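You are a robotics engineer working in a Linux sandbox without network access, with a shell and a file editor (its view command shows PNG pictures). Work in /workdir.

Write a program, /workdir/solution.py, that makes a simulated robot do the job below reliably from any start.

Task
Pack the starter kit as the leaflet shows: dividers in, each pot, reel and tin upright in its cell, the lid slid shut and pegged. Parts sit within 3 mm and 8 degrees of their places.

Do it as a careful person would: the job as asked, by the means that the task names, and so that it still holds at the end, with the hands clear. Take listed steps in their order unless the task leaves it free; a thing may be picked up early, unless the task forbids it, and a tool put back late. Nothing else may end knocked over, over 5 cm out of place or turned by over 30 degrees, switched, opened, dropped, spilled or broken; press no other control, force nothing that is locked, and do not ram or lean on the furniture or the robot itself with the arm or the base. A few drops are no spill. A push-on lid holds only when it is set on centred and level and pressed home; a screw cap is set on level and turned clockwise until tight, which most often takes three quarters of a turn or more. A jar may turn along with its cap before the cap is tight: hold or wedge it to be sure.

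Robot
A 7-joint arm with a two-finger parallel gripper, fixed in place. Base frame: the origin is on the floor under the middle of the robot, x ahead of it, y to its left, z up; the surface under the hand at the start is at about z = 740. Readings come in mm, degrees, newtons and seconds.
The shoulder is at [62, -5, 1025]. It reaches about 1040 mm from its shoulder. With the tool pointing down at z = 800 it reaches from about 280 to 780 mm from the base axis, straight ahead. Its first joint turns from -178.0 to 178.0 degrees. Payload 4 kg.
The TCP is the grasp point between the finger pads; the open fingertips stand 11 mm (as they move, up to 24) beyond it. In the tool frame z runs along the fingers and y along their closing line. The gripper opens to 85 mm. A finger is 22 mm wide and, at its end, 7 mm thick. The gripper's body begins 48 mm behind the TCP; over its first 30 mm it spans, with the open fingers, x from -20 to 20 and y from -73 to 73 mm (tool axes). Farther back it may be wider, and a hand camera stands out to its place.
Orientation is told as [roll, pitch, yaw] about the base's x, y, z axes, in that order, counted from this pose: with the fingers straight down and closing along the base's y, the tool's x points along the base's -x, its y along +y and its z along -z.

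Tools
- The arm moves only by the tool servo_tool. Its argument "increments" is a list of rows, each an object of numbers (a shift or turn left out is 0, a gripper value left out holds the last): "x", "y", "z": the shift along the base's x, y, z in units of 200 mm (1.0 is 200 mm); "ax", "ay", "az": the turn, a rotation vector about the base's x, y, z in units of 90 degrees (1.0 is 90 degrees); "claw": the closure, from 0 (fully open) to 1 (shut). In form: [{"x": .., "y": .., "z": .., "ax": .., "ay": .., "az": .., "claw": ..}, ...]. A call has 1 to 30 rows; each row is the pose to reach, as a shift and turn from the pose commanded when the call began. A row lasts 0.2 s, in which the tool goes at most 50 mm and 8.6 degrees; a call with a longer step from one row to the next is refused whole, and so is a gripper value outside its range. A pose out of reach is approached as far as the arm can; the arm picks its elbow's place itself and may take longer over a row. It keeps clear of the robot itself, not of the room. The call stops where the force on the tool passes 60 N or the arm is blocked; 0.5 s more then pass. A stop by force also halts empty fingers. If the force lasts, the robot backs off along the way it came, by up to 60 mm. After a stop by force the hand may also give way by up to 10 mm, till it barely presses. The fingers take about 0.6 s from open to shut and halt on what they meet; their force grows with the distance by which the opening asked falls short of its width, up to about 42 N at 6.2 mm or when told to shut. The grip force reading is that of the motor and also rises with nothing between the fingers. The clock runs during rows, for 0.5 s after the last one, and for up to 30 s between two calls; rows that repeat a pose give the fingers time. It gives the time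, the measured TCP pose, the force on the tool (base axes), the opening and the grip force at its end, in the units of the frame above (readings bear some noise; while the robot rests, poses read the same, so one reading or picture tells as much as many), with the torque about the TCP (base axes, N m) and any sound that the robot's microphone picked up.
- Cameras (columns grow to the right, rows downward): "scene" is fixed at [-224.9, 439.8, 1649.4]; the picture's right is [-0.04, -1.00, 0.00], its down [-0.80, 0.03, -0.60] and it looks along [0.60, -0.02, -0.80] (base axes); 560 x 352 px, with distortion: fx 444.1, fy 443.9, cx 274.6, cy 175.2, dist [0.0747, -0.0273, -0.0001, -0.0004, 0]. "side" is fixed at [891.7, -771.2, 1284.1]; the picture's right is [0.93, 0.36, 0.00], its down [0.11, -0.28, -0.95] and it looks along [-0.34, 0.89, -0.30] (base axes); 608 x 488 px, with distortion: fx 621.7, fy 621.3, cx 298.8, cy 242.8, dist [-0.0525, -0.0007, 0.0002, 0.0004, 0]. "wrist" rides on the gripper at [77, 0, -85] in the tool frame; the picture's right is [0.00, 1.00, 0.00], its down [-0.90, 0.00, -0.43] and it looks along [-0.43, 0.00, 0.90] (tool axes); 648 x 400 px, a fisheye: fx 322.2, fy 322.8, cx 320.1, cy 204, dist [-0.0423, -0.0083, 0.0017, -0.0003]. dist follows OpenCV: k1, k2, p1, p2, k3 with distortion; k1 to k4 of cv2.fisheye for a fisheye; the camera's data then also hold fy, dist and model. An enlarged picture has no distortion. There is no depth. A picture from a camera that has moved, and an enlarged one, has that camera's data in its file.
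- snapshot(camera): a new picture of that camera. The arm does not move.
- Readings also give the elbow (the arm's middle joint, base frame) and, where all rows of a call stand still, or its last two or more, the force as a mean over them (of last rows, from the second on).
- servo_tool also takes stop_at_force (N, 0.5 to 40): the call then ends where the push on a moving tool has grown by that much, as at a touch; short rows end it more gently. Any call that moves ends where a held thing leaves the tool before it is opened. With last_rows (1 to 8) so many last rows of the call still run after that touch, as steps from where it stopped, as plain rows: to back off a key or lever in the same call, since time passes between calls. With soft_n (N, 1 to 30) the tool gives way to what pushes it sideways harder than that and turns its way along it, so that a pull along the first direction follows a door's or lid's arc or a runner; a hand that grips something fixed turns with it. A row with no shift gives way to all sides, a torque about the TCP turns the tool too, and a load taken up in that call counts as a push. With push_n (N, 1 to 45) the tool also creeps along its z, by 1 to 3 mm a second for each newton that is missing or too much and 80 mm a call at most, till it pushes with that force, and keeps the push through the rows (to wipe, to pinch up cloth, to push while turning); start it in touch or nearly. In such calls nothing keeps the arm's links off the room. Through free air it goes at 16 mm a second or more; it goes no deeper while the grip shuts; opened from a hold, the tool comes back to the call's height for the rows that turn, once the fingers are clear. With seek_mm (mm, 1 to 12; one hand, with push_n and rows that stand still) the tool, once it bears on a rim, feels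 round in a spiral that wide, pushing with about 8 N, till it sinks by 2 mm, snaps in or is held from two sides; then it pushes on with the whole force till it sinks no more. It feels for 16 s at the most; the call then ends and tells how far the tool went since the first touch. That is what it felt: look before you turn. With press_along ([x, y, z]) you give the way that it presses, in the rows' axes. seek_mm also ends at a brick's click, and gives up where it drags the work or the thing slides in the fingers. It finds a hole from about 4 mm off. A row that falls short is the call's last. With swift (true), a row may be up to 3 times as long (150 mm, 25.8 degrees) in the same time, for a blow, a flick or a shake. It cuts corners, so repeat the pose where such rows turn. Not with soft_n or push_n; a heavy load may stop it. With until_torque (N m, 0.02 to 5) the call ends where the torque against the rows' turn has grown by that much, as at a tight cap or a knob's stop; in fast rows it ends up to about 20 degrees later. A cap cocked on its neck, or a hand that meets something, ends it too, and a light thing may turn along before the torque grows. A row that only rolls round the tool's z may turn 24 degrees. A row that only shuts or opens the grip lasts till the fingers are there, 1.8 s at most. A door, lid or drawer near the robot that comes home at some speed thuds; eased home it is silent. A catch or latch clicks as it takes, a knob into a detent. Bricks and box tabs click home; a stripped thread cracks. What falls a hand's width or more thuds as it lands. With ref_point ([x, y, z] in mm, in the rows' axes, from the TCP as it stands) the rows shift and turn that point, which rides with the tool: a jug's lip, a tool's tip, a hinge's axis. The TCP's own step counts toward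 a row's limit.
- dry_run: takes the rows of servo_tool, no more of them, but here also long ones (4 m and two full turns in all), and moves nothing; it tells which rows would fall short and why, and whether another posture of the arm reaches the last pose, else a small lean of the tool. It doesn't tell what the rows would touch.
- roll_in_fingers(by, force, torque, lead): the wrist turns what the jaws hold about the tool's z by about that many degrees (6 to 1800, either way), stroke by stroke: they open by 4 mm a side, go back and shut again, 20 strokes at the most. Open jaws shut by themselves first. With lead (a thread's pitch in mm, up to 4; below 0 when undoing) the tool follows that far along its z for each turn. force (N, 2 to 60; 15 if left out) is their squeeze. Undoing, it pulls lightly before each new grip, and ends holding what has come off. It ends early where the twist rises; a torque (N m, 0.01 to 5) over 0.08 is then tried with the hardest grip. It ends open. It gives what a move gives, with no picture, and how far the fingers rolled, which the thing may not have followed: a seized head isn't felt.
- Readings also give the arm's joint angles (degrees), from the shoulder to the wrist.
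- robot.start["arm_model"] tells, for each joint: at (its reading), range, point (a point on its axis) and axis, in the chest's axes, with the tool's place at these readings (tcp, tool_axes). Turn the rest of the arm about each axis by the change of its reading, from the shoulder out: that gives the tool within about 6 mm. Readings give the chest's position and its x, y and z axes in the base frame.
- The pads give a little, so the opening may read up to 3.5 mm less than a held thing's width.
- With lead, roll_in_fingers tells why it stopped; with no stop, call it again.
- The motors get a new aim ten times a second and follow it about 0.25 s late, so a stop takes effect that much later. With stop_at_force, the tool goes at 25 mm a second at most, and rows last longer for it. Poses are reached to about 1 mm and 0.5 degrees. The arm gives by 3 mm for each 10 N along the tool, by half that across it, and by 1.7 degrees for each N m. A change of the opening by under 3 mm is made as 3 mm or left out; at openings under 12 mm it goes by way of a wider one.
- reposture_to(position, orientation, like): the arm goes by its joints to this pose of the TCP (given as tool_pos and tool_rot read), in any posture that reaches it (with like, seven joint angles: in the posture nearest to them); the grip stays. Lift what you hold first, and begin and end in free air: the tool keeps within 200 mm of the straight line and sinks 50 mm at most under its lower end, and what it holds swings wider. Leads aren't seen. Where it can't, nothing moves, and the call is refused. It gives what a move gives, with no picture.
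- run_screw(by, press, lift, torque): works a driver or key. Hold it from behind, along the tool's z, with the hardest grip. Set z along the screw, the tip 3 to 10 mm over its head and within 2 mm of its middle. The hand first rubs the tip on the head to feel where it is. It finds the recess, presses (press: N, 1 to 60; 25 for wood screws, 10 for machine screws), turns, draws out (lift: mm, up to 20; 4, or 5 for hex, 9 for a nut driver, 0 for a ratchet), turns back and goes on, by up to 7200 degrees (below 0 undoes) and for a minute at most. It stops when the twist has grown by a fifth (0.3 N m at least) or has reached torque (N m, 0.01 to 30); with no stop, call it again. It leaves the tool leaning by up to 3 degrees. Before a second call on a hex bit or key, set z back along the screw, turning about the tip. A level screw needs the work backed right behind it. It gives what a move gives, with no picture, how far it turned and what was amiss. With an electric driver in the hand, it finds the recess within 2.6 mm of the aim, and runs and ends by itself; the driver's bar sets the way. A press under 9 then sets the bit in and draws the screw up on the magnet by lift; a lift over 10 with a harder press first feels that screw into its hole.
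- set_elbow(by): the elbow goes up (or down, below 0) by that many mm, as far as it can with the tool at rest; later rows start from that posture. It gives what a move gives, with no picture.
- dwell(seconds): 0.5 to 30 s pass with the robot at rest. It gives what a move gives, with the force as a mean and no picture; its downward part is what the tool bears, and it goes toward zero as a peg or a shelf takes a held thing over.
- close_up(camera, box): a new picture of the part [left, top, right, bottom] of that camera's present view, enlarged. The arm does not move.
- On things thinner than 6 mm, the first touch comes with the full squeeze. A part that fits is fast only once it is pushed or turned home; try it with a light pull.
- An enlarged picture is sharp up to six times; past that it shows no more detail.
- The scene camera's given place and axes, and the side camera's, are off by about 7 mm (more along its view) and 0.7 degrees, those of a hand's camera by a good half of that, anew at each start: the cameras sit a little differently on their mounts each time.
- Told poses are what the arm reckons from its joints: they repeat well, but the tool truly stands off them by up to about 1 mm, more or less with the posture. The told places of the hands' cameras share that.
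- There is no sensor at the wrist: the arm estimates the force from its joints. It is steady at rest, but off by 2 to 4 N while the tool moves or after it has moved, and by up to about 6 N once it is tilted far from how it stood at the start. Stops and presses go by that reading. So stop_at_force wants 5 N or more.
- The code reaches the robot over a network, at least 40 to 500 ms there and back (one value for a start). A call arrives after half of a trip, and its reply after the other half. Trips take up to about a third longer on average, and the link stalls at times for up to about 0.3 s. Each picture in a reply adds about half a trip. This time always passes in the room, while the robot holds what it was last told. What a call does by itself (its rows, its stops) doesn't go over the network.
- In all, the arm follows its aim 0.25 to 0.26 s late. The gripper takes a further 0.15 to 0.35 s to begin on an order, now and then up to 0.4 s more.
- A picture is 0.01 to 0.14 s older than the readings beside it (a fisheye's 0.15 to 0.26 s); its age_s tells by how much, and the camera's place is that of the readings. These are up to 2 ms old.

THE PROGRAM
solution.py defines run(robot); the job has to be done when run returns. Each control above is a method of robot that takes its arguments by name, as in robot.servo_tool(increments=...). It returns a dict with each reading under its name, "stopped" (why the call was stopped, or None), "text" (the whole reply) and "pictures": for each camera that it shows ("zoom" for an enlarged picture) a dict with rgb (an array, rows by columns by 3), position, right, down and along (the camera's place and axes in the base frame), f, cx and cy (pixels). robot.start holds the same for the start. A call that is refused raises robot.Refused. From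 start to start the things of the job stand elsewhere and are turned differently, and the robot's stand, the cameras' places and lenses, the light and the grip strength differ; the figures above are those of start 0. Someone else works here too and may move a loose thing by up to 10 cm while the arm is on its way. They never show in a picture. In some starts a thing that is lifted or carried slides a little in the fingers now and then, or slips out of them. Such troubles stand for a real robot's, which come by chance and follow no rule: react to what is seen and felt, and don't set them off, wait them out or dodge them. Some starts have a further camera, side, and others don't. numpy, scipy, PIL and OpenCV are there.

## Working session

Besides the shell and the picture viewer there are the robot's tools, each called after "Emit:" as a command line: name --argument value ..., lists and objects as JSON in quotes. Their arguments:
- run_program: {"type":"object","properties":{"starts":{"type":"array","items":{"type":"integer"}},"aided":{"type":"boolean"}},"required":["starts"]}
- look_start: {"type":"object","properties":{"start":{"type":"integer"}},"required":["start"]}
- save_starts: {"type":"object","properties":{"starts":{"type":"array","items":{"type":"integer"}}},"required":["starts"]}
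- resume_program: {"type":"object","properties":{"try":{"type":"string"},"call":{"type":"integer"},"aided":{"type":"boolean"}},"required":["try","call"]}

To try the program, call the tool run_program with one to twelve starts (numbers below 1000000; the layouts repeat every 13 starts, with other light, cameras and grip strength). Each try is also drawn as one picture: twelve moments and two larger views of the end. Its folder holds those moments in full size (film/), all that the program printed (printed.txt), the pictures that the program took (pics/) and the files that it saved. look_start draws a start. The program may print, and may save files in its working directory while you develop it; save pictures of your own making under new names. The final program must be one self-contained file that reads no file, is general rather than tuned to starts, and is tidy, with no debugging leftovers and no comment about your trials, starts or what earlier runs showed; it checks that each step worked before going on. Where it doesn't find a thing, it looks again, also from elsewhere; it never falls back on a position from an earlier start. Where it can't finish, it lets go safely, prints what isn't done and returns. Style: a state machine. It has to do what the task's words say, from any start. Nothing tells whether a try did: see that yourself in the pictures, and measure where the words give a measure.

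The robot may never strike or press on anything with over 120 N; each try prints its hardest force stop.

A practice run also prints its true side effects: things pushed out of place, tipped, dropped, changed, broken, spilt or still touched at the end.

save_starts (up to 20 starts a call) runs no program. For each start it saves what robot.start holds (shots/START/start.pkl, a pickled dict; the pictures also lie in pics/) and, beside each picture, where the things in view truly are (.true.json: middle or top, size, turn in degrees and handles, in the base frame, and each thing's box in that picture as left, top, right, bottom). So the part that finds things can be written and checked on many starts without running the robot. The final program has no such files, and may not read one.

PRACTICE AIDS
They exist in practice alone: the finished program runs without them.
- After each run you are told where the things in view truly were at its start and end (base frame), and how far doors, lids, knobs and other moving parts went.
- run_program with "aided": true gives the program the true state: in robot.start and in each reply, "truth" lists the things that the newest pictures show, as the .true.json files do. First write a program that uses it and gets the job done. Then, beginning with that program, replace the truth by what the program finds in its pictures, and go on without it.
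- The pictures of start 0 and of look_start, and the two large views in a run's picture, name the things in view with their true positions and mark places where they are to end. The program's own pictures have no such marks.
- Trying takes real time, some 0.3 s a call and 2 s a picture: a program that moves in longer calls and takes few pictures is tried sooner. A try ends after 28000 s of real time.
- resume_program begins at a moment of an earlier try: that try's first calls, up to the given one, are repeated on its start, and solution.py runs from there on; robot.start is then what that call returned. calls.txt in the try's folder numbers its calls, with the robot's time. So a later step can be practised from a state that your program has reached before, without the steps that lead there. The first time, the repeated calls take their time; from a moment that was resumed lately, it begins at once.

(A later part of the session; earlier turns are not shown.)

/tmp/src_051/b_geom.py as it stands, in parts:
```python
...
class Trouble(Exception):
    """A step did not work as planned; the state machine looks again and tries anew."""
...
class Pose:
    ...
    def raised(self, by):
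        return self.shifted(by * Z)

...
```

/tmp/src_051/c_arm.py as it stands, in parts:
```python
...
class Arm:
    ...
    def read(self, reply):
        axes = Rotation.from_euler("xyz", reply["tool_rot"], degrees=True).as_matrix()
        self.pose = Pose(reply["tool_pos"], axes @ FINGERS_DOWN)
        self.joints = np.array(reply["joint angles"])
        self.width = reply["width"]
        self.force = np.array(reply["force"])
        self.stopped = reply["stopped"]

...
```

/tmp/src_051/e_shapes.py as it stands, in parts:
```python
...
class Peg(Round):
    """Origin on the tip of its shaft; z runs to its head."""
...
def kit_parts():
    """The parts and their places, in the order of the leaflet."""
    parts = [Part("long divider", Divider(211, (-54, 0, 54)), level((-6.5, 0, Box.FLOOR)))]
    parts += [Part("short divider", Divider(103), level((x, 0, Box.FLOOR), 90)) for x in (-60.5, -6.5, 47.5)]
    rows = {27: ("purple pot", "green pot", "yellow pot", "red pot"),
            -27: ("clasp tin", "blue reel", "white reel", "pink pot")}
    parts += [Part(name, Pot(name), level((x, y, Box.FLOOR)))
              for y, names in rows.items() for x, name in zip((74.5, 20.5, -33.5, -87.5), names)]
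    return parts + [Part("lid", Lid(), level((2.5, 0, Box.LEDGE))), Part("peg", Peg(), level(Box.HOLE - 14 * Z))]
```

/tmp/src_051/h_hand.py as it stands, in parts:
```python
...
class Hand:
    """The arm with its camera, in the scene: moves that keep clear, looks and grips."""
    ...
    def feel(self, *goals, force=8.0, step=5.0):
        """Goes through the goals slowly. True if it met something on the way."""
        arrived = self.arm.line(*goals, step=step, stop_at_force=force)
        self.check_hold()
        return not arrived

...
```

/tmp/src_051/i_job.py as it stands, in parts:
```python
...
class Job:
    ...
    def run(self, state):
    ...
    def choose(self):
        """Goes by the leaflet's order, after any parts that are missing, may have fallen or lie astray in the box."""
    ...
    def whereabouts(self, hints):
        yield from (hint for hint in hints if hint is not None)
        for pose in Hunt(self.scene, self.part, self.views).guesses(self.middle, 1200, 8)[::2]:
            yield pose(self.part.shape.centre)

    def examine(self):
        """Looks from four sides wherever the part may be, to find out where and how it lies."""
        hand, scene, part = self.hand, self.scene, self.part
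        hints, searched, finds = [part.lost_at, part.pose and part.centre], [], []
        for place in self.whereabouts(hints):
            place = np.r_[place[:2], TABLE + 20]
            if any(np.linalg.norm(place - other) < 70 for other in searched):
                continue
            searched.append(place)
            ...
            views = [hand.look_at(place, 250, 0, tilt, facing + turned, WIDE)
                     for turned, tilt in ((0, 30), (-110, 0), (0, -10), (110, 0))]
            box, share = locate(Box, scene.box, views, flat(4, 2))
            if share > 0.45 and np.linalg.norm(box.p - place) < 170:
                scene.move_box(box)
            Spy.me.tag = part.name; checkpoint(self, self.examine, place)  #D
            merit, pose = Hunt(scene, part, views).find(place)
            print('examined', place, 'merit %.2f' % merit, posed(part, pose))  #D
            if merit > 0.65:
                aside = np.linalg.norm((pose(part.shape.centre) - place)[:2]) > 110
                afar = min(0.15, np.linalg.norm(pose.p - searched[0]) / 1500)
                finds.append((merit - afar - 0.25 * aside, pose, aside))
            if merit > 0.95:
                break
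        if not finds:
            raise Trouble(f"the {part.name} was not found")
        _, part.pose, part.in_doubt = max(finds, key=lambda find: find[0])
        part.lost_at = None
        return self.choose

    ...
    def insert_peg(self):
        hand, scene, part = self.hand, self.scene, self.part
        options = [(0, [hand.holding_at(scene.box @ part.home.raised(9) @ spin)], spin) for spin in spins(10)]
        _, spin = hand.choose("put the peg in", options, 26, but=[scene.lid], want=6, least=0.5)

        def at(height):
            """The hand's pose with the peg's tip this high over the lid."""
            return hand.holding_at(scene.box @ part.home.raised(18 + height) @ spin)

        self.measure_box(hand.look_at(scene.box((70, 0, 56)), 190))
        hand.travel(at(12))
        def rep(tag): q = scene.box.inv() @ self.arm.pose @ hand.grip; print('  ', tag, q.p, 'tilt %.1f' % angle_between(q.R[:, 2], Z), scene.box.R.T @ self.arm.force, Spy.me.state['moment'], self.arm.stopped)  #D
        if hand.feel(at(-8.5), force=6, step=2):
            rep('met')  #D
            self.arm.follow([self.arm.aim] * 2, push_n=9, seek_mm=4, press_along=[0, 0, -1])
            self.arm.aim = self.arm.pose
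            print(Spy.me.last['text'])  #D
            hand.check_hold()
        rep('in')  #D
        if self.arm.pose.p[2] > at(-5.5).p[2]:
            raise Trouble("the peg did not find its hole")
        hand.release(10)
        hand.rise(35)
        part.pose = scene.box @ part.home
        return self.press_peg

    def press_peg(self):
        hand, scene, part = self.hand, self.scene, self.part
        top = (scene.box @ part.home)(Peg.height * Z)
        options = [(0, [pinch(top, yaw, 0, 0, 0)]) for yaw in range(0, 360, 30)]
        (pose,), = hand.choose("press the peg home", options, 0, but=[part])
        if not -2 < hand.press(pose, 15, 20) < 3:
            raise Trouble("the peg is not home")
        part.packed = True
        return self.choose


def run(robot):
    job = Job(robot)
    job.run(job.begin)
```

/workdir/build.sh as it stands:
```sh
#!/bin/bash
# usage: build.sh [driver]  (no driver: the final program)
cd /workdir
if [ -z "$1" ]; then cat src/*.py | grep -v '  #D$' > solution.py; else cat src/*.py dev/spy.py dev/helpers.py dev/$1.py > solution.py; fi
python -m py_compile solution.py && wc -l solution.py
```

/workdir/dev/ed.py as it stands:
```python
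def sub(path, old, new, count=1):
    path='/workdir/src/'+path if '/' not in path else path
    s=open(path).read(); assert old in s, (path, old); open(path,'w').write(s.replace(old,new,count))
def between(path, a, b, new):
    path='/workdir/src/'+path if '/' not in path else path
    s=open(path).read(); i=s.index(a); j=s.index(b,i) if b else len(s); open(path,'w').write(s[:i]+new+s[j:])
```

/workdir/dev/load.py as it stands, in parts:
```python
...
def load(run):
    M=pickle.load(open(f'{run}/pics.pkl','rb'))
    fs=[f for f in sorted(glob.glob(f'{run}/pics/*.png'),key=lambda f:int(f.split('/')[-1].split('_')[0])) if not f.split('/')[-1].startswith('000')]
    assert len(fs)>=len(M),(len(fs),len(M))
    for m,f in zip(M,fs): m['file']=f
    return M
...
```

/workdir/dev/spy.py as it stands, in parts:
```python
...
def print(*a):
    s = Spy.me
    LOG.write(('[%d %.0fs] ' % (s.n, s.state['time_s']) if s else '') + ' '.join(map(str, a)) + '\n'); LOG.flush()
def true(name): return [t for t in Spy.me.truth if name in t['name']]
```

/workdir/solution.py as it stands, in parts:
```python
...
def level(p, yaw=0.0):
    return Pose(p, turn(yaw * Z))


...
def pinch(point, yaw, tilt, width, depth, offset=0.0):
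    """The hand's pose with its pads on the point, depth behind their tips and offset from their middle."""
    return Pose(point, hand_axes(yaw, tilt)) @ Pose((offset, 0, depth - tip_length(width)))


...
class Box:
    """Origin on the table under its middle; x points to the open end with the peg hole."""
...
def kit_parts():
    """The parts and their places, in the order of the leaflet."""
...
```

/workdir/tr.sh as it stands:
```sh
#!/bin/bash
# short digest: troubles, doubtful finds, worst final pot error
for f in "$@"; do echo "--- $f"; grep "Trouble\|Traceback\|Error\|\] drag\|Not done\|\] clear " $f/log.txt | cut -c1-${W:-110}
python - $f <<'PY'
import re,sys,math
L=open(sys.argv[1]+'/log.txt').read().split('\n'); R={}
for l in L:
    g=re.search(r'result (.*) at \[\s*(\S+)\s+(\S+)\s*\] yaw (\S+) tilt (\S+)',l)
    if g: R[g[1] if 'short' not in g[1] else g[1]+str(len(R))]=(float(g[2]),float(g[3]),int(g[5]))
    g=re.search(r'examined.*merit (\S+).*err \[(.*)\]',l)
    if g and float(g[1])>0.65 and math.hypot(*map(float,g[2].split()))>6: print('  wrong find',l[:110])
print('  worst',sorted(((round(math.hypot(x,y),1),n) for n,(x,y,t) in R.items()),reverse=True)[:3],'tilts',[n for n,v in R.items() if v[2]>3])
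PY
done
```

```bash
cd /workdir; python - <<'E'
import solution as s
p=s.kit_parts()[-1]; print(s.Box.HOLE, p.home.p, s.pinch((s.level((0,0,740))@p.home)(32*s.Z),0,0,0,0).p)
E
for d in runs/04[0-8]*; do grep -A3 "== press_peg" $d/log.txt | grep "press " | cut -c1-70; done | head -3; grep -h "press " runs/04[0-8]*/log.txt | grep -v "==" | awk '{printf "%.0f\n",$4}' | sort -n | uniq -c; tail -4 runs/048*/joints.txt; tail -3 runs/056*/calls.txt
```

```text
[110.5   0.   52. ] [110.5   0.   38. ] [110.5         0.        834.2349629]
[308 634s] press 2.1650371037268314 [-0.5 -0.8  0.4] stopped in row 15
[351 752s] press 1.5650371037268087 [-2.7 -2.7 12.5] None
[431 887s] press 1.2650371037268542 [-2.7 -4.2 13.1] None
      6 -2
     42 -1
     38 -0
     10 0
     12 1
     12 2
212 servo_tool [39, 48, 9, 70, -8, 63, 61] [548, 335, 854] [0, 0, -90]
213 servo_tool [39, 49, 9, 71, -8, 61, 61] [548, 335, 836] [0, 0, -90]
214 servo_tool [39, 46, 9, 68, -7, 66, 60] [548, 335, 879] [0, 0, -90]
215 servo_tool [38, 44, 9, 64, -6, 72, 60] [548, 334, 925] [0, 0, -90]
326 713.9 s servo_tool
327 717.9 s servo_tool
328 721.9 s servo_tool
```

```bash
cd /workdir; python - <<'E'
import pickle,json,glob,numpy as np
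for k in range(13):
    s=pickle.load(open(f'shots/{k}/start.pkl','rb')); c=s['pictures']['scene']
    m=c['position']+c['along']*(740-c['position'][2])/c['along'][2]
    T={}
    for f in glob.glob(f'shots/{k}/**/*.true.json',recursive=True):
        j=json.load(open(f)); j=j if isinstance(j,list) else j.get('things',j)
        for t in j: T[t['name'],tuple(np.round(t.get('middle',t.get('top'))))]=np.hypot(*(np.array(t.get('middle',t.get('top')))-m)[:2])
    own=[d for (n,_),d in T.items() if any(w in n for w in ('bead pot','thread reel','clasp','sliding lid','locking peg','divider'))]
    oth=sorted((round(d),n) for (n,_),d in T.items() if not any(w in n for w in ('bead pot','thread reel','clasp','sliding lid','locking peg','divider','kit box','peg block','starter kit')))
    print(k,m[:2].round(),round(max(own)),oth[:2])
E
grep -n "def in_box" -A4 src/f_scene.py; grep -n "middle" src/g_find.py | head
```

```text
76:    def in_box(self, point):
77-        return bool((np.abs(self.box.inv()(point)[:2]) < Box.OUTSIDE.high[:2]).all())
78-
79-    def ground(self, point):
80-        """The height of what a thing would rest on there."""
30:    def __init__(self, views, middle, span=1300.0, cell=2.5):
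33:        self.grid = np.stack(np.meshgrid(middle[0] + steps, middle[1] + steps, [TABLE]), -1)[:, :, 0]
135:    """How much darker the middle of a pot's top is than its rim: a reel has a hole there, the tin print."""
164:    def __init__(self, scene, views, middle, shoulder):
166:        self.chart = Chart(views, middle)
169:        self.facing = heading(middle - shoulder)Traceback (most recent call last):
  File "<stdin>", line 8, in <module>
TypeError: unsupported operand type(s) for -: 'NoneType' and 'float'
```

```bash
cd /workdir; python - <<'E'
import pickle,json,glob,numpy as np
for k in range(13):
    s=pickle.load(open(f'shots/{k}/start.pkl','rb')); c=s['pictures']['scene']
    m=c['position']+c['along']*(740-c['position'][2])/c['along'][2]
    T={}
    for f in glob.glob(f'shots/{k}/**/*.true.json',recursive=True):
        j=json.load(open(f)); j=j if isinstance(j,list) else j.get('things',j)
        for t in j:
            p=t.get('middle') or t.get('top')
            if p is not None: T[t['name'],tuple(np.round(p))]=np.hypot(*(np.array(p)-m)[:2])
    own=[d for (n,_),d in T.items() if any(w in n for w in ('bead pot','thread reel','clasp','sliding lid','locking peg','divider'))]
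    oth=sorted((round(d),n) for (n,_),d in T.items() if not any(w in n for w in ('bead pot','thread reel','clasp','sliding lid','locking peg','divider','kit box','peg block','starter kit')))
    print(k,m[:2].round(),round(max(own)),oth[:2])
E
sed -n 160,278p src/g_find.py
```

```text
class Survey:
    """Finds the things on the table in a sweep of wide views, and enters them in the scene."""

    def __init__(self, scene, views, middle, shoulder):
        self.scene, self.views, self.shoulder = scene, views, shoulder
        self.chart = Chart(views, middle)
        scene.table = Table(self.chart, shoulder)
        self.chart.inside = scene.table.inside
        self.facing = heading(middle - shoulder)
        self.find_leaflet()
        self.find_box()

    def find_leaflet(self):
        template = [patch((-205, 205), (5, 60)), patch((-230, 230), (-30, -5), -1),
                    patch((-250, -225), (0, 15), -0.2), patch((225, 250), (0, 15), -0.2)]
        (score, pose), = self.chart.find(self.chart.layer("other", 0), template, 260,
                                         self.facing - np.arange(30, 151, 2.5))
        print('leaflet %.2f' % score, pose.p, pose.yaw)  #D
        if score > 0.6:
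            self.scene.leaflet = pose
        if self.scene.leaflet is not None:
            self.chart.hide([body.placed(self.scene.leaflet) for body in LEAFLET])

    def find_box(self):
        template = [frame(110, 50, 10), frame(132, 72, 15, -0.7)]
        found = self.chart.find(self.chart.layer("wood", 60), template, 175, range(0, 180, 4), 2, 150)
        guesses = [pose @ end for _, pose in found for end in ENDS]
        if self.scene.box is not None:
            guesses = [pose for pose in guesses if abs(wrap(pose.yaw - self.scene.box.yaw)) < 90] + [self.scene.box]
        pose, _ = best_fit(Box, guesses, self.views, flat(10, 4))
        pose, share = best_fit(Box, [pose.nudged([x, 0, 0, 0, 0, 0]) for x in (-13, 0, 13)], self.views, flat(6, 2))
        print('found box', [round(score, 2) for score, _ in found], '%.2f' % share, err(pose, 'kit box'))  #D
        if share < 0.3:
            raise Trouble("the box was not found")
        self.scene.move_box(pose)

    def find_parts(self):
        """Each thing that is found is hidden from the searches that follow."""
        scene, chart = self.scene, self.chart
        before = {part: part.pose for part in scene.parts[len(scene.dividers):] if not part.packed and part.pose}
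        for part in before:
            part.lost_at, part.pose = part.centre, None
        chart.hide(bodies_of(scene.pots))
        self.find_pots()
        chart.hide([Box.OUTSIDE.placed(scene.box)])
        self.find_rack()
        self.find_lid()
        self.find_peg_block()
        self.find_peg()
        for part, pose in before.items():
            if part.pose is None or abs(pose.R[2, 2]) < 0.99:
                part.pose, part.in_doubt = pose, True
        scene.table.account_for(chart, [Box.OUTSIDE.placed(scene.box), *scene.things()])

    def find_pots(self):
        scene, views = self.scene, self.views
        for colour in ("purple", "green", "yellow", "red", "blue", "pink", "white"):
            wanted = [part for part in scene.pots if part.shape.colour == colour and not part.packed]
            if not wanted:
                continue
            layer = self.chart.layer(colour, 41) * (scene.table.distance(self.chart.grid) > 60)
            shape, found = wanted[-1].shape, []
            for score, pose in self.chart.find(layer, [band(0, 17), band(24, 30, -0.8)], 32, count=len(wanted) + 2):
                if score > 0.15:
                    pose, _ = locate(shape.tops[0], pose.at_height(scene.ground(pose.p)), views, flat(7))
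                    found.append((score + 2 * fit(shape, pose, views, flat(0), solids=scene.walls())[1], pose))
            print('found', colour, [round(score, 2) for score, _ in found])  #D
            found = [pose for _, pose in sorted(found, key=lambda entry: -entry[0])[:len(wanted)]]
            if len(wanted) > 1:
                depths = [hole_depth(views, pose.p + 40 * Z) for pose in found] + [REEL_HOLE] * (2 - len(found))
                print('hole', np.round(depths, 2).tolist())  #D
                wanted.sort(key=lambda part: part.shape.is_reel == (depths[0] < depths[1]))
            for part, pose in zip(wanted, found):
                part.pose = pose
            self.chart.hide(bodies_of(wanted))

    def find_rack(self):
        found = self.chart.find(self.chart.layer("dark", 8), [patch((-38, 38), (-68, 68)), frame(46, 76, 10, -0.8)],
                                105, range(0, 180, 4), 2, 120)
        pose, share = best_fit(Rack, [pose for _, pose in found], self.views, flat(6, 4))
        print('found rack', [round(score, 2) for score, _ in found], '%.2f' % share, err(pose, 'divider rack'))  #D
        if share > 0.3:
            self.scene.rack = pose
            self.chart.hide([Rack.FILLED.placed(pose)])

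    def find_lid(self):
        part, chart = self.scene.lid, self.chart
        if part.packed:
            return
        template = [frame(112, 50.5, 5), patch((-22, 22), (-5, 5), 0.25),
                    frame(100, 38, 8, -0.6), frame(122, 60, 8, -0.6)]
        found = chart.find(np.maximum(chart.layer("line", 4), chart.layer("dark", 12) * 0.5),
                           template, 150, range(0, 180, 3), 3, 60)
        fits = [locate(part.shape, pose @ end, self.views, flat(7, 3)) for _, pose in found for end in ENDS]
        scores = [share + 0.5 * ring_share(pose, self.views) for pose, share in fits]
        pose, share = fits[np.argmax(scores)]
        print('found lid', [round(score, 2) for score, _ in found], np.round(scores, 2).tolist(), '%.2f' % share, err(pose, 'lid'), [wrap(pose.yaw - t['yaw']) for t in true('sliding')])  #D
        part.pose = pose if share > 0.35 else None
        chart.hide(bodies_of([part]))

    def find_peg_block(self):
        template = [patch((-18, 18), (-18, 18)), frame(27, 27, 8, -1.2)]
        (score, pose), = self.chart.find(self.chart.layer("dark", 20), template, 52, range(0, 90, 6))
        print('found block %.2f' % score, err(pose, 'peg block'))  #D
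        if score > 0.5:
            self.scene.peg_block = pose
            self.chart.hide([PEG_BLOCK.placed(pose)])

    def find_peg(self):
        part, chart = self.scene.peg, self.chart
        if part.packed:
            return
        lone = chart.find(chart.layer("other", 9), [band(0, 6), band(17, 28, -1.5)], 30, count=6)
        found = sorted(((score + amount(self.views, "brass", pose(9 * Z + 5 * RIM_POINTS))
                         - np.linalg.norm(pose.p - self.scene.box.p) / 800, pose) for score, pose in lone),
                       key=lambda entry: -entry[0])
        print('found peg', np.round([score for score, _ in found], 2).tolist(), [found[0][1].p - t['centre'] for t in true('locking')])  #D
        part.pose = found[0][1] @ Pose(Peg.height * Z, turn(180 * X)) if found[0][0] > 0.3 else NoneTraceback (most recent call last):
  File "<stdin>", line 13, in <module>
ValueError: max() iterable argument is empty
```

```bash
cd /workdir; f=$(find shots/0 -name "*.true.json" | head -1); head -c 500 $f; echo; python - <<'E'
import pickle,json,glob,numpy as np
for k in range(13):
    s=pickle.load(open(f'shots/{k}/start.pkl','rb')); c=s['pictures']['scene']
    m=c['position']+c['along']*(740-c['position'][2])/c['along'][2]
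    T={}
    for f in glob.glob(f'shots/{k}/**/*.true.json',recursive=True):
        j=json.load(open(f)); j=j if isinstance(j,list) else j.get('things',j)
        for t in j:
            p=t.get('centre') or t.get('top')
            if p is not None: T[t['name'],tuple(np.round(p))]=np.hypot(*(np.array(p)-m)[:2])
    own=[d for (n,_),d in T.items() if any(w in n for w in ('bead pot','thread reel','clasp','sliding lid','locking peg','divider'))]
    oth=sorted((round(d),n) for (n,_),d in T.items() if not any(w in n for w in ('bead pot','thread reel','clasp','sliding lid','locking peg','divider','kit box','peg block','starter kit')))
    print(k,m[:2].round(),round(max(own)),oth[:2])
E
```

```text
{"time_s": 0.0, "things": [{"name": "kit box", "centre": [493.0, 476.0, 771.0], "size": [243.0, 122.0, 63.0], "yaw": 50.0, "tilt": 0, "foot_top_z": [740.0, 803.0], "box": [395, 29, 576, 251]}, {"name": "long divider", "centre": [594.0, 287.0, 759.0], "size": [211.0, 4.0, 28.0], "yaw": -54.0, "tilt": 0, "foot_top_z": [745.0, 773.0], "box": [284, 165, 426, 266]}, {"name": "short divider", "centre": [507.0, 223.0, 759.0], "size": [103.0, 4.0, 28.0], "yaw": -54.0, "tilt": 0, "foot_top_z": [745.0, 77
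0 [450. 413.] 419 []
1 [618. 448.] 466 []
2 [468. 509.] 396 []
3 [463. 345.] 459 []
4 [444. 429.] 465 []
5 [383. 297.] 421 []
6 [596. 334.] 539 []
7 [480. 433.] 422 []
8 [571. 372.] 396 []
9 [481. 394.] 378 []
10 [532. 201.] 388 []
11 [497. 455.] 427 []
12 [620. 392.] 442 []
```

```bash
cd /workdir; python - <<'E'
exec(open('dev/ed.py').read())
sub('e_shapes.py','level(Box.HOLE - 14 * Z)','level(Box.HOLE - 12 * Z)')
sub('i_job.py','part.home.raised(9) @ spin','part.home.raised(7) @ spin')
sub('i_job.py','part.home.raised(18 + height) @ spin','part.home.raised(16 + height) @ spin')
between('i_job.py','    def press_peg(self):','\n\ndef run(robot)','''    def press_peg(self):
        """Presses on the peg's head, harder if need be, and feels whether it is at its height."""
        hand, scene, part = self.hand, self.scene, self.part
        top = (scene.box @ part.home)(Peg.height * Z)
        options = [(0, [pinch(top, yaw, 0, 0, 0)]) for yaw in range(0, 360, 30)]
        (pose,), = hand.choose("press the peg home", options, 0, but=[part])
        for force in (15, 22):
            height = hand.press(pose, force, 18)
            if abs(height) < 3:
                part.packed = True
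                return self.choose
            if height < 0:
                break
        raise Trouble("the peg is not home")
''')
sub('i_job.py','''            yield pose(self.part.shape.centre)
''','''            if np.linalg.norm(pose.p - self.scene.box.p) < 550:
                yield pose(self.part.shape.centre)
''')
sub('i_job.py','''            if merit > 0.95:
                break
''','''            if merit > 0.95:
                break
            at_hole = part is scene.peg and np.linalg.norm((place - scene.box(Box.HOLE))[:2]) < 60
            if at_hole and scene.lid.packed and not finds and self.visits[self.examine, part] % 2:
                return self.press_peg  # a peg in its hole looks much like the ring round it: feel for it
''')
E
grep -n "HOLE" src/*.py | cut -c1-160; grep -n "def obstacles" -A14 src/f_scene.py
cat > dev/pegt.py <<'E'
exec(open('/workdir/dev/res.py').read())
_press = Hand.press; N = [0]
def press(self, pose, force, start=10.0):
    h = _press(self, pose, force, start)
    if JOB.part is JOB.scene.peg:
        N[0] += 1
        if N[0] <= 2: return h + 5
    return h
Hand.press = press
E
grep -n "== lift peg\|== insert_peg\|== check_lid" runs/045_start420[1-6]/log.txt | head -20
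```

```text
src/e_shapes.py:47:    HOLE = np.array([110.5, 0.0, LEDGE])
src/e_shapes.py:254:    return parts + [Part("lid", Lid(), level((2.5, 0, Box.LEDGE))), Part("peg", Peg(), level(Box.HOLE - 12 * Z))]
src/g_find.py:131:REEL_HOLE = 0.4
src/g_find.py:230:                depths = [hole_depth(views, pose.p + 40 * Z) for pose in found] + [REEL_HOLE] * (2 - len(found))
src/i_job.py:252:            at_hole = part is scene.peg and np.linalg.norm((place - scene.box(Box.HOLE))[:2]) < 60
70:    def obstacles(self, but=()):
71-        return self.things(but) + ([] if self.table is None else [self.table])
72-
73-    def walls(self):
74-        return [solid.placed(self.box) for solid in Box.solids]
75-
76-    def in_box(self, point):
77-        return bool((np.abs(self.box.inv()(point)[:2]) < Box.OUTSIDE.high[:2]).all())
78-
79-    def ground(self, point):
80-        """The height of what a thing would rest on there."""
81-        if self.rack is not None and RACK.placed(self.rack).distance(np.r_[point[:2], TABLE + 5]) < 0:
82-            return TABLE + RACK.high[2]
83-        return TABLE + self.in_box(point) * (Box.LEDGE + 4 if self.lid.packed else Box.FLOOR)
84-
runs/045_start4204/log.txt:263:[265 524s] == check_lid lid
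runs/045_start4204/log.txt:268:[268 527s] == lift peg
runs/045_start4204/log.txt:276:[281 553s] == lift peg
runs/045_start4204/log.txt:281:[289 570s] == insert_peg peg
runs/045_start4205/log.txt:269:[288 711s] == check_lid lid
runs/045_start4205/log.txt:274:[290 714s] == lift peg
runs/045_start4205/log.txt:282:[304 749s] == lift peg
runs/045_start4205/log.txt:287:[312 772s] == insert_peg peg
runs/045_start4205/log.txt:304:[349 873s] == lift peg
runs/045_start4205/log.txt:309:[357 899s] == insert_peg peg
runs/045_start4206/log.txt:251:[279 648s] == check_lid lid
runs/045_start4206/log.txt:256:[281 650s] == lift peg
runs/045_start4206/log.txt:264:[295 684s] == lift peg
runs/045_start4206/log.txt:269:[303 701s] == insert_peg peg
```

```bash
cd /workdir; cat >> dev/pegt.py <<'E'
_mk = make_job
def make_job(robot):
    job, state = _mk(robot); job.scene.peg.home = kit_parts()[-1].home
    return job, state
E
echo 045_start4204 > dev/from.txt; awk '$2>568 && $2<572' runs/045_start4204/calls.txt; ./build.sh pegt
```

```text
288 569.2 s servo_tool
289 570.4 s servo_tool
2666 solution.py
```

Emit:
resume_program --try "045_start4204" --call 289 --aided true

```text
start 4204: the program ran to its end; ended at 682 s after 49 calls; force stops 0; side effects: none; picture: runs/057_start4204/film.png
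truly, at the start (base frame, mm): kit box middle [463.0, 376.0, 771.0], turned -44.0 degrees; long divider middle [655.0, 149.0, 759.0], turned -27.0 degrees; short divider middle [606.0, 52.0, 759.0], turned -27.0 degrees; short divider middle [623.0, 84.0, 759.0], turned -27.0 degrees; short divider middle [639.0, 116.0, 759.0], turned -27.0 degrees; red bead pot middle [354.0, 317.0, 760.0], turned 62.0 degrees; yellow bead pot middle [93.0, 534.0, 760.0], turned -5.0 degrees; green bead pot middle [162.0, 573.0, 760.0], turned 152.0 degrees; purple bead pot middle [527.0, 487.0, 760.0], turned -47.0 degrees; pink bead pot middle [227.0, 445.0, 760.0], turned 23.0 degrees; white thread reel middle [248.0, 537.0, 760.0], turned 37.0 degrees; blue thread reel middle [397.0, 638.0, 760.0], turned -27.0 degrees; clasp tin middle [490.0, 556.0, 759.0], turned -12.0 degrees; sliding lid middle [799.0, 229.0, 752.0], turned -44.0 degrees; locking peg middle [583.0, 482.0, 756.0], turned -159.0 degrees; peg block middle [445.0, 219.0, 751.0], turned -45.0 degrees
truly, at the end (base frame, mm): kit box middle [461.0, 383.0, 771.0], turned -45.0 degrees; long divider middle [457.0, 387.0, 762.0], turned -45.0 degrees; short divider middle [494.0, 349.0, 762.0], turned 45.0 degrees; short divider middle [457.0, 387.0, 762.0], turned 45.0 degrees; short divider middle [418.0, 425.0, 762.0], turned 45.0 degrees; red bead pot middle [418.0, 462.0, 768.0], turned -59.0 degrees; yellow bead pot middle [458.0, 425.0, 768.0], turned -44.0 degrees; green bead pot middle [495.0, 388.0, 768.0], turned 126.0 degrees; purple bead pot middle [533.0, 350.0, 768.0], turned -107.0 degrees; pink bead pot middle [380.0, 424.0, 768.0], turned -24.0 degrees; white thread reel middle [419.0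, 387.0, 768.0], turned -46.0 degrees; blue thread reel middle [456.0, 350.0, 768.0], turned -144.0 degrees; clasp tin middle [494.0, 311.0, 767.0], turned 153.0 degrees; sliding lid middle [463.0, 382.0, 804.0], turned -45.0 degrees; locking peg middle [539.0, 305.0, 796.0], turned -108.0 degrees; peg block middle [445.0, 219.0, 751.0], turned -45.0 degrees
packed 14 troubles 1
peak MB 442
```

```bash
cd /workdir; cut -c1-170 runs/057*/log.txt | head -60
```

```text
[0 570s] resume insert_peg 570.4
[1 571s] == insert_peg peg
[4 579s] held peg tool [-6.4 -1.   5.6] tilt 42
[4 579s] box 0.91 [-0.1  0.1] -0.03 err [ 0.5 -0.7  0. ] -0.3
[7 588s]    in [110.3   0.8  47.1] tilt 0.1 [-0.4  0.2 -2.3] [0.26, 0.11, -0.03] None
[9 590s] == press_peg peg
[12 598s] press 0.06503710372680871 [ 0.  -3.1 13.3] None
[16 606s] press -0.03496289627310034 [-2.9 -3.  15.7] None
[17 608s] Trouble: the peg is not home.
[17 608s] == recover peg
[18 609s] == survey peg
[21 620s] repostured [ 0.5  5.2  2.5 95.2 -0.5 57.4  0.7]
[30 631s] repostured [56.7 19.8 -2.6 72.2  0.9 86.3 -0.5]
[35 635s] leaflet 1.00 [674.1 476.8 740. ] -45.45759496699851
[35 635s] found box [0.77, 0.27] 0.84 err [ 0.2 -1.1  0. ] -0.2
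[35 635s] found rack [0.98, 0.51] 0.80 err [ 0.1 -1.7  0. ] 0.4
[35 635s] found block 0.95 err [-0.9  0.3  0. ] -87.0
[35 635s] found peg [0.2, 0.11, -0.11, -0.2, -0.28, -0.29] [array([ 415.1, -428.2,  -56. ])]
[35 635s] == choose peg
[35 635s] == examine peg
[45 665s] examined [539.3 303.8 760. ] merit 0.45 at [539.1 304.1 812. ] tilt 180 box | err [ 0.1 -0.9 16. ] true tilt 0
[45 665s] == press_peg peg
[47 678s] press -0.03496289627310034 [-3.2 -4.4 12.3] None
[48 680s] == choose peg
[48 680s] == finish peg
[49 682s] The kit is packed, shut and pegged.
```

```bash
cd /workdir; python - <<'E'
exec(open('dev/ed.py').read())
between('i_job.py','            at_hole = part is scene.peg','        if not finds:\n            raise','')
sub('i_job.py','''            if merit > 0.65:
                aside =''','''            if self.may_be_pegged(pose.p if merit > 0.65 else place):
                return self.press_peg
            if merit > 0.65:
                aside =''')
sub('i_job.py','''    def examine(self):''','''    def may_be_pegged(self, point):
        """A peg in its hole looks much like the ring round it, so every other search there is done by feel."""
        scene = self.scene
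        return (self.part is scene.peg and scene.lid.packed and self.visits[self.examine, self.part] % 2
                and np.linalg.norm((point - scene.box(Box.HOLE))[:2]) < 10)

    def examine(self):''')
E
sed -n '/def whereabouts/,/def grasps/p' src/i_job.py; ./build.sh pegt
```

```text
    def whereabouts(self, hints):
        yield from (hint for hint in hints if hint is not None)
        for pose in Hunt(self.scene, self.part, self.views).guesses(self.middle, 1200, 8)[::2]:
            if np.linalg.norm(pose.p - self.scene.box.p) < 550:
                yield pose(self.part.shape.centre)

    def may_be_pegged(self, point):
        """A peg in its hole looks much like the ring round it, so every other search there is done by feel."""
        scene = self.scene
        return (self.part is scene.peg and scene.lid.packed and self.visits[self.examine, self.part] % 2
                and np.linalg.norm((point - scene.box(Box.HOLE))[:2]) < 10)

    def examine(self):
        """Looks from four sides wherever the part may be, to find out where and how it lies."""
        hand, scene, part = self.hand, self.scene, self.part
        hints, searched, finds = [part.lost_at, part.pose and part.centre], [], []
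        for place in self.whereabouts(hints):
            place = np.r_[place[:2], TABLE + 20]
            if any(np.linalg.norm(place - other) < 70 for other in searched):
                continue
            searched.append(place)
            facing = self.arm.azimuth(place) - 180
            Spy.me.tag = 'examine ' + part.name  #D
            views = [hand.look_at(place, 250, 0, tilt, facing + turned, WIDE)
                     for turned, tilt in ((0, 30), (-110, 0), (0, -10), (110, 0))]
            box, share = locate(Box, scene.box, views, flat(4, 2))
            if share > 0.45 and np.linalg.norm(box.p - place) < 170:
                scene.move_box(box)
            Spy.me.tag = part.name; checkpoint(self, self.examine, place)  #D
            merit, pose = Hunt(scene, part, views).find(place)
            print('examined', place, 'merit %.2f' % merit, posed(part, pose))  #D
            if self.may_be_pegged(pose.p if merit > 0.65 else place):
                return self.press_peg
            if merit > 0.65:
                aside = np.linalg.norm((pose(part.shape.centre) - place)[:2]) > 110
                afar = min(0.15, np.linalg.norm(pose.p - searched[0]) / 1500)
                finds.append((merit - afar - 0.25 * aside, pose, aside))
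            if merit > 0.95:
                break
        if not finds:
            raise Trouble(f"the {part.name} was not found")
        _, part.pose, part.in_doubt = max(finds, key=lambda find: find[0])
        part.lost_at = None
        return self.choose

    def grasps(self, part, pose, least=0.3):
2671 solution.py
```

Emit:
resume_program --try "045_start4204" --call 289 --aided true

```text
start 4204: the program ran to its end; ended at 681 s after 49 calls; force stops 0; side effects: none; picture: runs/058_start4204/film.png
truly, at the start (base frame, mm): kit box middle [463.0, 376.0, 771.0], turned -44.0 degrees; long divider middle [655.0, 149.0, 759.0], turned -27.0 degrees; short divider middle [606.0, 52.0, 759.0], turned -27.0 degrees; short divider middle [623.0, 84.0, 759.0], turned -27.0 degrees; short divider middle [639.0, 116.0, 759.0], turned -27.0 degrees; red bead pot middle [354.0, 317.0, 760.0], turned 62.0 degrees; yellow bead pot middle [93.0, 534.0, 760.0], turned -5.0 degrees; green bead pot middle [162.0, 573.0, 760.0], turned 152.0 degrees; purple bead pot middle [527.0, 487.0, 760.0], turned -47.0 degrees; pink bead pot middle [227.0, 445.0, 760.0], turned 23.0 degrees; white thread reel middle [248.0, 537.0, 760.0], turned 37.0 degrees; blue thread reel middle [397.0, 638.0, 760.0], turned -27.0 degrees; clasp tin middle [490.0, 556.0, 759.0], turned -12.0 degrees; sliding lid middle [799.0, 229.0, 752.0], turned -44.0 degrees; locking peg middle [583.0, 482.0, 756.0], turned -159.0 degrees; peg block middle [445.0, 219.0, 751.0], turned -45.0 degrees
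truly, at the end (base frame, mm): kit box middle [461.0, 383.0, 771.0], turned -45.0 degrees; long divider middle [457.0, 387.0, 762.0], turned -45.0 degrees; short divider middle [494.0, 349.0, 762.0], turned 45.0 degrees; short divider middle [457.0, 387.0, 762.0], turned 45.0 degrees; short divider middle [418.0, 425.0, 762.0], turned 45.0 degrees; red bead pot middle [418.0, 462.0, 768.0], turned -59.0 degrees; yellow bead pot middle [458.0, 425.0, 768.0], turned -44.0 degrees; green bead pot middle [495.0, 388.0, 768.0], turned 126.0 degrees; purple bead pot middle [533.0, 350.0, 768.0], turned -107.0 degrees; pink bead pot middle [380.0, 424.0, 768.0], turned -24.0 degrees; white thread reel middle [419.0, 387.0, 768.0], turned -46.0 degrees; blue thread reel middle [456.0, 350.0, 768.0], turned -144.0 degrees; clasp tin middle [494.0, 311.0, 767.0], turned 153.0 degrees; sliding lid middle [463.0, 382.0, 804.0], turned -45.0 degrees; locking peg middle [539.0, 304.0, 796.0], turned -109.0 degrees; peg block middle [445.0, 219.0, 751.0], turned -45.0 degrees
packed 14 troubles 1
peak MB 432
```

```bash
cd /workdir; cut -c1-170 runs/058*/log.txt | tail -7; grep -n "reposture\|set_elbow" runs/055_start81237/calls.txt | tr '\n' ' '
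```

```text
[35 636s] == examine peg
[45 664s] examined [538.9 303.7 760. ] merit 0.44 at [538.2 303.4 812. ] tilt 180 box | err [-0.8 -0.6 16. ] true tilt 0
[45 664s] == press_peg peg
[47 678s] press -0.23496289627314582 [-2.7 -2.7 10.9] None
[48 680s] == choose peg
[48 680s] == finish peg
[49 681s] The kit is packed, shut and pegged.
4:4 13.1 s reposture_to 13:13 24.6 s reposture_to 28:28 53.9 s set_elbow 40:40 92.3 s set_elbow 57:57 135.1 s set_elbow 65:65 156.5 s set_elbow 146:146 304.7 s reposture_to 151:151 326.9 s set_elbow 156:156 338.0 s set_elbow 171:171 380.9 s set_elbow 186:186 438.7 s set_elbow 198:198 492.3 s set_elbow 207:207 531.6 s set_elbow 211:211 544.8 s set_elbow 225:225 567.5 s reposture_to 236:236 597.3 s set_elbow 239:239 604.1 s set_elbow 306:306 738.5 s set_elbow 330:330 783.6 s set_elbow 337:337 793.7 s set_elbow 374:374 857.7 s reposture_to 383:383 869.2 s reposture_to 390:390 889.1 s set_elbow 393:393 896.6 s set_elbow 420:420 942.7 s reposture_to 423:423 957.7 s set_elbow 426:426 965.3 s set_elbow 431:431 975.7 s set_elbow 483:483 1074.3 s reposture_to 486:486 1090.5 s set_elbow 493:493 1104.6 s set_elbow 519:519 1163.5 s set_elbow 526:526 1180.1 s set_elbow 532:532 1194.7 s set_elbow 547:547 1227.9 s set_elbow 
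```

```bash
cd /workdir; cp -r src /tmp/src_058; ./build.sh drive
```

```text
2686 solution.py
```

Emit:
run_program --starts '[81237,640012,751190,862345,973511]' --aided true

```text
start 81237: the program ran to its end; ended at 787 s after 376 calls; force stops 0; side effects: none; picture: runs/059_start81237/film.png
truly, at the start (base frame, mm): kit box middle [493.0, 476.0, 771.0], turned 50.0 degrees; long divider middle [594.0, 287.0, 759.0], turned -54.0 degrees; short divider middle [507.0, 223.0, 759.0], turned -54.0 degrees; short divider middle [536.0, 244.0, 759.0], turned -54.0 degrees; short divider middle [565.0, 265.0, 759.0], turned -54.0 degrees; red bead pot middle [437.0, 582.0, 760.0], turned -34.0 degrees; yellow bead pot middle [194.0, 477.0, 760.0], turned -61.0 degrees; green bead pot middle [260.0, 786.0, 760.0], turned -126.0 degrees; purple bead pot middle [348.0, 519.0, 760.0], turned 90.0 degrees; pink bead pot middle [209.0, 629.0, 760.0], turned -156.0 degrees; white thread reel middle [279.0, 449.0, 760.0], turned 38.0 degrees; blue thread reel middle [311.0, 610.0, 760.0], turned -22.0 degrees; clasp tin middle [254.0, 692.0, 759.0], turned -173.0 degrees; sliding lid middle [745.0, 323.0, 752.0], turned -46.0 degrees; locking peg middle [308.0, 411.0, 756.0], turned -111.0 degrees; peg block middle [410.0, 325.0, 751.0], turned -45.0 degrees
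truly, at the end (base frame, mm): kit box middle [442.0, 492.0, 771.0], turned -29.0 degrees; long divider middle [436.0, 495.0, 762.0], turned -29.0 degrees; short divider middle [483.0, 469.0, 762.0], turned 60.0 degrees; short divider middle [437.0, 495.0, 762.0], turned 61.0 degrees; short divider middle [389.0, 521.0, 762.0], turned 61.0 degrees; red bead pot middle [379.0, 558.0, 768.0], turned -154.0 degrees; yellow bead pot middle [426.0, 532.0, 768.0], turned -69.0 degrees; green bead pot middle [473.0, 507.0, 768.0], turned -169.0 degrees; purple bead pot middle [520.0, 480.0, 768.0], turned 44.0 degrees; pink bead pot middle [353.0, 511.0, 768.0], turned 160.0 degrees; white thread reel middle [400.0, 485.0, 768.0], turned 14.0 degrees; blue thread reel middle [447.0, 459.0, 768.0], turned -50.0 degrees; clasp tin middle [494.0, 432.0, 767.0], turned 7.0 degrees; sliding lid middle [444.0, 491.0, 804.0], turned -29.0 degrees; locking peg middle [539.0, 438.0, 796.0], turned -147.0 degrees; peg block middle [410.0, 325.0, 751.0], turned -45.0 degrees
packed 14 troubles 2
peak MB 578

start 640012: the program ran to its end; ended at 912 s after 395 calls; force stops 0; side effects: none; picture: runs/059_start640012/film.png
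truly, at the start (base frame, mm): kit box middle [419.0, 424.0, 771.0], turned 43.0 degrees; long divider middle [744.0, 128.0, 759.0], turned -51.0 degrees; short divider middle [659.0, 60.0, 759.0], turned -51.0 degrees; short divider middle [687.0, 83.0, 759.0], turned -51.0 degrees; short divider middle [715.0, 105.0, 759.0], turned -51.0 degrees; red bead pot middle [305.0, 472.0, 760.0], turned 108.0 degrees; yellow bead pot middle [353.0, 640.0, 760.0], turned 83.0 degrees; green bead pot middle [224.0, 500.0, 760.0], turned -19.0 degrees; purple bead pot middle [329.0, 568.0, 760.0], turned 175.0 degrees; pink bead pot middle [222.0, 586.0, 760.0], turned 48.0 degrees; white thread reel middle [258.0, 692.0, 760.0], turned 52.0 degrees; blue thread reel middle [495.0, 587.0, 760.0], turned -157.0 degrees; clasp tin middle [443.0, 658.0, 759.0], turned -167.0 degrees; sliding lid middle [756.0, 282.0, 752.0], turned -40.0 degrees; locking peg middle [571.0, 219.0, 756.0], turned -65.0 degrees
truly, at the end (base frame, mm): kit box middle [456.0, 423.0, 771.0], turned 113.0 degrees; long divider middle [459.0, 417.0, 762.0], turned -67.0 degrees; short divider middle [438.0, 466.0, 762.0], turned 23.0 degrees; short divider middle [459.0, 416.0, 762.0], turned 23.0 degrees; short divider middle [480.0, 367.0, 762.0], turned -157.0 degrees; red bead pot middle [467.0, 332.0, 768.0], turned 115.0 degrees; yellow bead pot middle [445.0, 381.0, 768.0], turned 115.0 degrees; green bead pot middle [424.0, 431.0, 768.0], turned -21.0 degrees; purple bead pot middle [403.0, 480.0, 768.0], turned 83.0 degrees; pink bead pot middle [515.0, 352.0, 768.0], turned 10.0 degrees; white thread reel middle [494.0, 402.0, 768.0], turned -78.0 degrees; blue thread reel middle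 [474.0, 452.0, 768.0], turned 126.0 degrees; clasp tin middle [453.0, 503.0, 767.0], turned -157.0 degrees; sliding lid middle [455.0, 425.0, 804.0], turned 113.0 degrees; locking peg middle [413.0, 525.0, 796.0], turned -177.0 degrees; starter kit leaflet middle [721.0, 604.0, 873.0], turned -46.0 degrees
packed 14 troubles 3
peak MB 581

start 751190: the program ran to its end; ended at 579 s after 290 calls; force stops 0; side effects: none; picture: runs/059_start751190/film.png
truly, at the start (base frame, mm): kit box middle [495.0, 374.0, 771.0], turned -52.0 degrees; long divider middle [654.0, 140.0, 759.0], turned -40.0 degrees; short divider middle [584.0, 58.0, 759.0], turned -40.0 degrees; short divider middle [607.0, 85.0, 759.0], turned -40.0 degrees; short divider middle [630.0, 113.0, 759.0], turned -40.0 degrees; red bead pot middle [357.0, 296.0, 760.0], turned -118.0 degrees; yellow bead pot middle [236.0, 438.0, 760.0], turned -54.0 degrees; green bead pot middle [212.0, 505.0, 760.0], turned -115.0 degrees; purple bead pot middle [300.0, 382.0, 760.0], turned -63.0 degrees; pink bead pot middle [189.0, 617.0, 760.0], turned -56.0 degrees; white thread reel middle [397.0, 555.0, 760.0], turned -125.0 degrees; blue thread reel middle [485.0, 548.0, 760.0], turned -136.0 degrees; clasp tin middle [285.0, 611.0, 759.0], turned -77.0 degrees; sliding lid middle [846.0, 208.0, 752.0], turned -112.0 degrees; locking peg middle [330.0, 520.0, 756.0], turned 139.0 degrees
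truly, at the end (base frame, mm): kit box middle [497.0, 375.0, 771.0], turned -52.0 degrees; long divider middle [493.0, 380.0, 762.0], turned -52.0 degrees; short divider middle [525.0, 338.0, 762.0], turned 38.0 degrees; short divider middle [493.0, 380.0, 762.0], turned 38.0 degrees; short divider middle [459.0, 423.0, 762.0], turned -142.0 degrees; red bead pot middle [465.0, 461.0, 768.0], turned 146.0 degrees; yellow bead pot middle [498.0, 419.0, 768.0], turned -131.0 degrees; green bead pot middle [531.0, 376.0, 768.0], turned 111.0 degrees; purple bead pot middle [562.0, 332.0, 768.0], turned 51.0 degrees; pink bead pot middle [423.0, 428.0, 768.0], turned -108.0 degrees; white thread reel middle [454.0, 386.0, 768.0], turned 159.0 degrees; blue thread reel middle [489.0, 343.0, 768.0], turned -180.0 degrees; clasp tin middle [522.0, 299.0, 767.0], turned 54.0 degrees; sliding lid middle [498.0, 373.0, 804.0], turned -52.0 degrees; locking peg middle [564.0, 288.0, 796.0], turned -43.0 degrees; peg block middle [445.0, 219.0, 751.0], turned -45.0 degrees
packed 14 troubles 0
peak MB 583

start 862345: the program ran to its end; ended at 622 s after 290 calls; force stops 0; side effects: none; picture: runs/059_start862345/film.png
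truly, at the start (base frame, mm): kit box middle [437.0, 300.0, 771.0], turned 135.0 degrees; long divider middle [586.0, 110.0, 759.0], turned -73.0 degrees; short divider middle [482.0, 79.0, 759.0], turned -73.0 degrees; short divider middle [517.0, 89.0, 759.0], turned -73.0 degrees; short divider middle [551.0, 100.0, 759.0], turned -73.0 degrees; red bead pot middle [142.0, 395.0, 760.0], turned -45.0 degrees; yellow bead pot middle [598.0, 385.0, 760.0], turned 55.0 degrees; green bead pot middle [97.0, 622.0, 760.0], turned 61.0 degrees; purple bead pot middle [264.0, 490.0, 760.0], turned -39.0 degrees; pink bead pot middle [223.0, 401.0, 760.0], turned 128.0 degrees; white thread reel middle [290.0, 554.0, 760.0], turned -20.0 degrees; blue thread reel middle [455.0, 520.0, 760.0], turned 49.0 degrees; clasp tin middle [257.0, 325.0, 759.0], turned 48.0 degrees; sliding lid middle [784.0, 154.0, 752.0], turned 125.0 degrees; locking peg middle [646.0, 325.0, 756.0], turned -54.0 degrees; divider rack middle [534.0, 95.0, 746.0], turned -73.0 degrees
truly, at the end (base frame, mm): kit box middle [439.0, 302.0, 771.0], turned 135.0 degrees; long divider middle [444.0, 298.0, 762.0], turned -45.0 degrees; short divider middle [405.0, 336.0, 762.0], turned 46.0 degrees; short divider middle [443.0, 298.0, 762.0], turned -135.0 degrees; short divider middle [482.0, 260.0, 762.0], turned -135.0 degrees; red bead pot middle [482.0, 222.0, 768.0], turned -14.0 degrees; yellow bead pot middle [445.0, 260.0, 768.0], turned 63.0 degrees; green bead pot middle [406.0, 298.0, 768.0], turned 36.0 degrees; purple bead pot middle [367.0, 336.0, 768.0], turned -115.0 degrees; pink bead pot middle [521.0, 261.0, 768.0], turned -155.0 degrees; white thread reel middle [481.0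, 299.0, 768.0], turned -67.0 degrees; blue thread reel middle [443.0, 336.0, 768.0], turned 14.0 degrees; clasp tin middle [405.0, 374.0, 767.0], turned -162.0 degrees; sliding lid middle [437.0, 304.0, 804.0], turned 135.0 degrees; locking peg middle [360.0, 380.0, 796.0], turned 157.0 degrees; peg block middle [410.0, 184.0, 751.0], turned -45.0 degrees
packed 14 troubles 0
peak MB 602

start 973511: the program ran to its end; ended at 728 s after 308 calls; force stops 0; side effects: none; picture: runs/059_start973511/film.png
truly, at the start (base frame, mm): kit box middle [462.0, 365.0, 771.0], turned 129.0 degrees; long divider middle [653.0, 177.0, 759.0], turned -42.0 degrees; short divider middle [580.0, 97.0, 759.0], turned -42.0 degrees; short divider middle [604.0, 123.0, 759.0], turned -42.0 degrees; short divider middle [628.0, 150.0, 759.0], turned -42.0 degrees; red bead pot middle [283.0, 652.0, 760.0], turned -124.0 degrees; yellow bead pot middle [345.0, 606.0, 760.0], turned 116.0 degrees; green bead pot middle [240.0, 421.0, 760.0], turned 21.0 degrees; purple bead pot middle [247.0, 548.0, 760.0], turned 87.0 degrees; pink bead pot middle [596.0, 389.0, 760.0], turned 63.0 degrees; white thread reel middle [166.0, 659.0, 760.0], turned 31.0 degrees; blue thread reel middle [307.0, 326.0, 760.0], turned 159.0 degrees; clasp tin middle [195.0, 489.0, 759.0], turned 86.0 degrees; sliding lid middle [770.0, 227.0, 752.0], turned -50.0 degrees; locking peg middle [397.0, 528.0, 756.0], turned 80.0 degrees; peg block middle [410.0, 255.0, 751.0], turned -45.0 degrees
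truly, at the end (base frame, mm): kit box middle [463.0, 366.0, 771.0], turned 130.0 degrees; long divider middle [467.0, 360.0, 762.0], turned -50.0 degrees; short divider middle [432.0, 401.0, 762.0], turned 40.0 degrees; short divider middle [467.0, 360.0, 762.0], turned 40.0 degrees; short divider middle [501.0, 319.0, 762.0], turned -140.0 degrees; red bead pot middle [499.0, 281.0, 768.0], turned -84.0 degrees; yellow bead pot middle [464.0, 323.0, 768.0], turned 99.0 degrees; green bead pot middle [429.0, 364.0, 768.0], turned 23.0 degrees; purple bead pot middle [395.0, 405.0, 768.0], turned 24.0 degrees; pink bead pot middle [540.0, 316.0, 768.0], turned 180.0 degrees; white thread reel middle [506.0, 358.0, 768.0], turned -10.0 degrees; blue thread reel middle [470.0, 399.0, 768.0], turned 133.0 degrees; clasp tin middle [436.0, 441.0, 767.0], turned 38.0 degrees; sliding lid middle [461.0, 367.0, 804.0], turned 130.0 degrees; locking peg middle [392.0, 450.0, 796.0], turned 35.0 degrees; peg block middle [410.0, 255.0, 751.0], turned -45.0 degrees
packed 14 troubles 1
peak MB 580
```

```bash
cd /workdir; ./tr.sh runs/059_* | cut -c1-200
```

```text
--- runs/059_start640012
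[125 287s] Trouble: the purple pot was not where it had been seen.
[255 560s] Trouble: the lid slipped out of the fingers.
[303 682s] Trouble: the lid slipped out of the fingers.
  worst [(1.5, 'pink pot'), (1.2, 'white reel'), (0.9, 'green pot')] tilts []
--- runs/059_start751190
  worst [(2.1, 'purple pot'), (1.5, 'white reel'), (1.1, 'yellow pot')] tilts []
--- runs/059_start81237
[214 450s] Trouble: the fingers did not close on the blue reel.
[277 566s] Trouble: the lid slipped out of the fingers.
  worst [(1.4, 'green pot'), (0.9, 'short divider3'), (0.9, 'long divider')] tilts []
--- runs/059_start862345
  worst [(1.7, 'red pot'), (1.4, 'white reel'), (1.3, 'yellow pot')] tilts []
--- runs/059_start973511
[112 262s] Trouble: the purple pot was not where it had been seen.
  worst [(1.0, 'lid'), (0.9, 'white reel'), (0.9, 'purple pot')] tilts []
```

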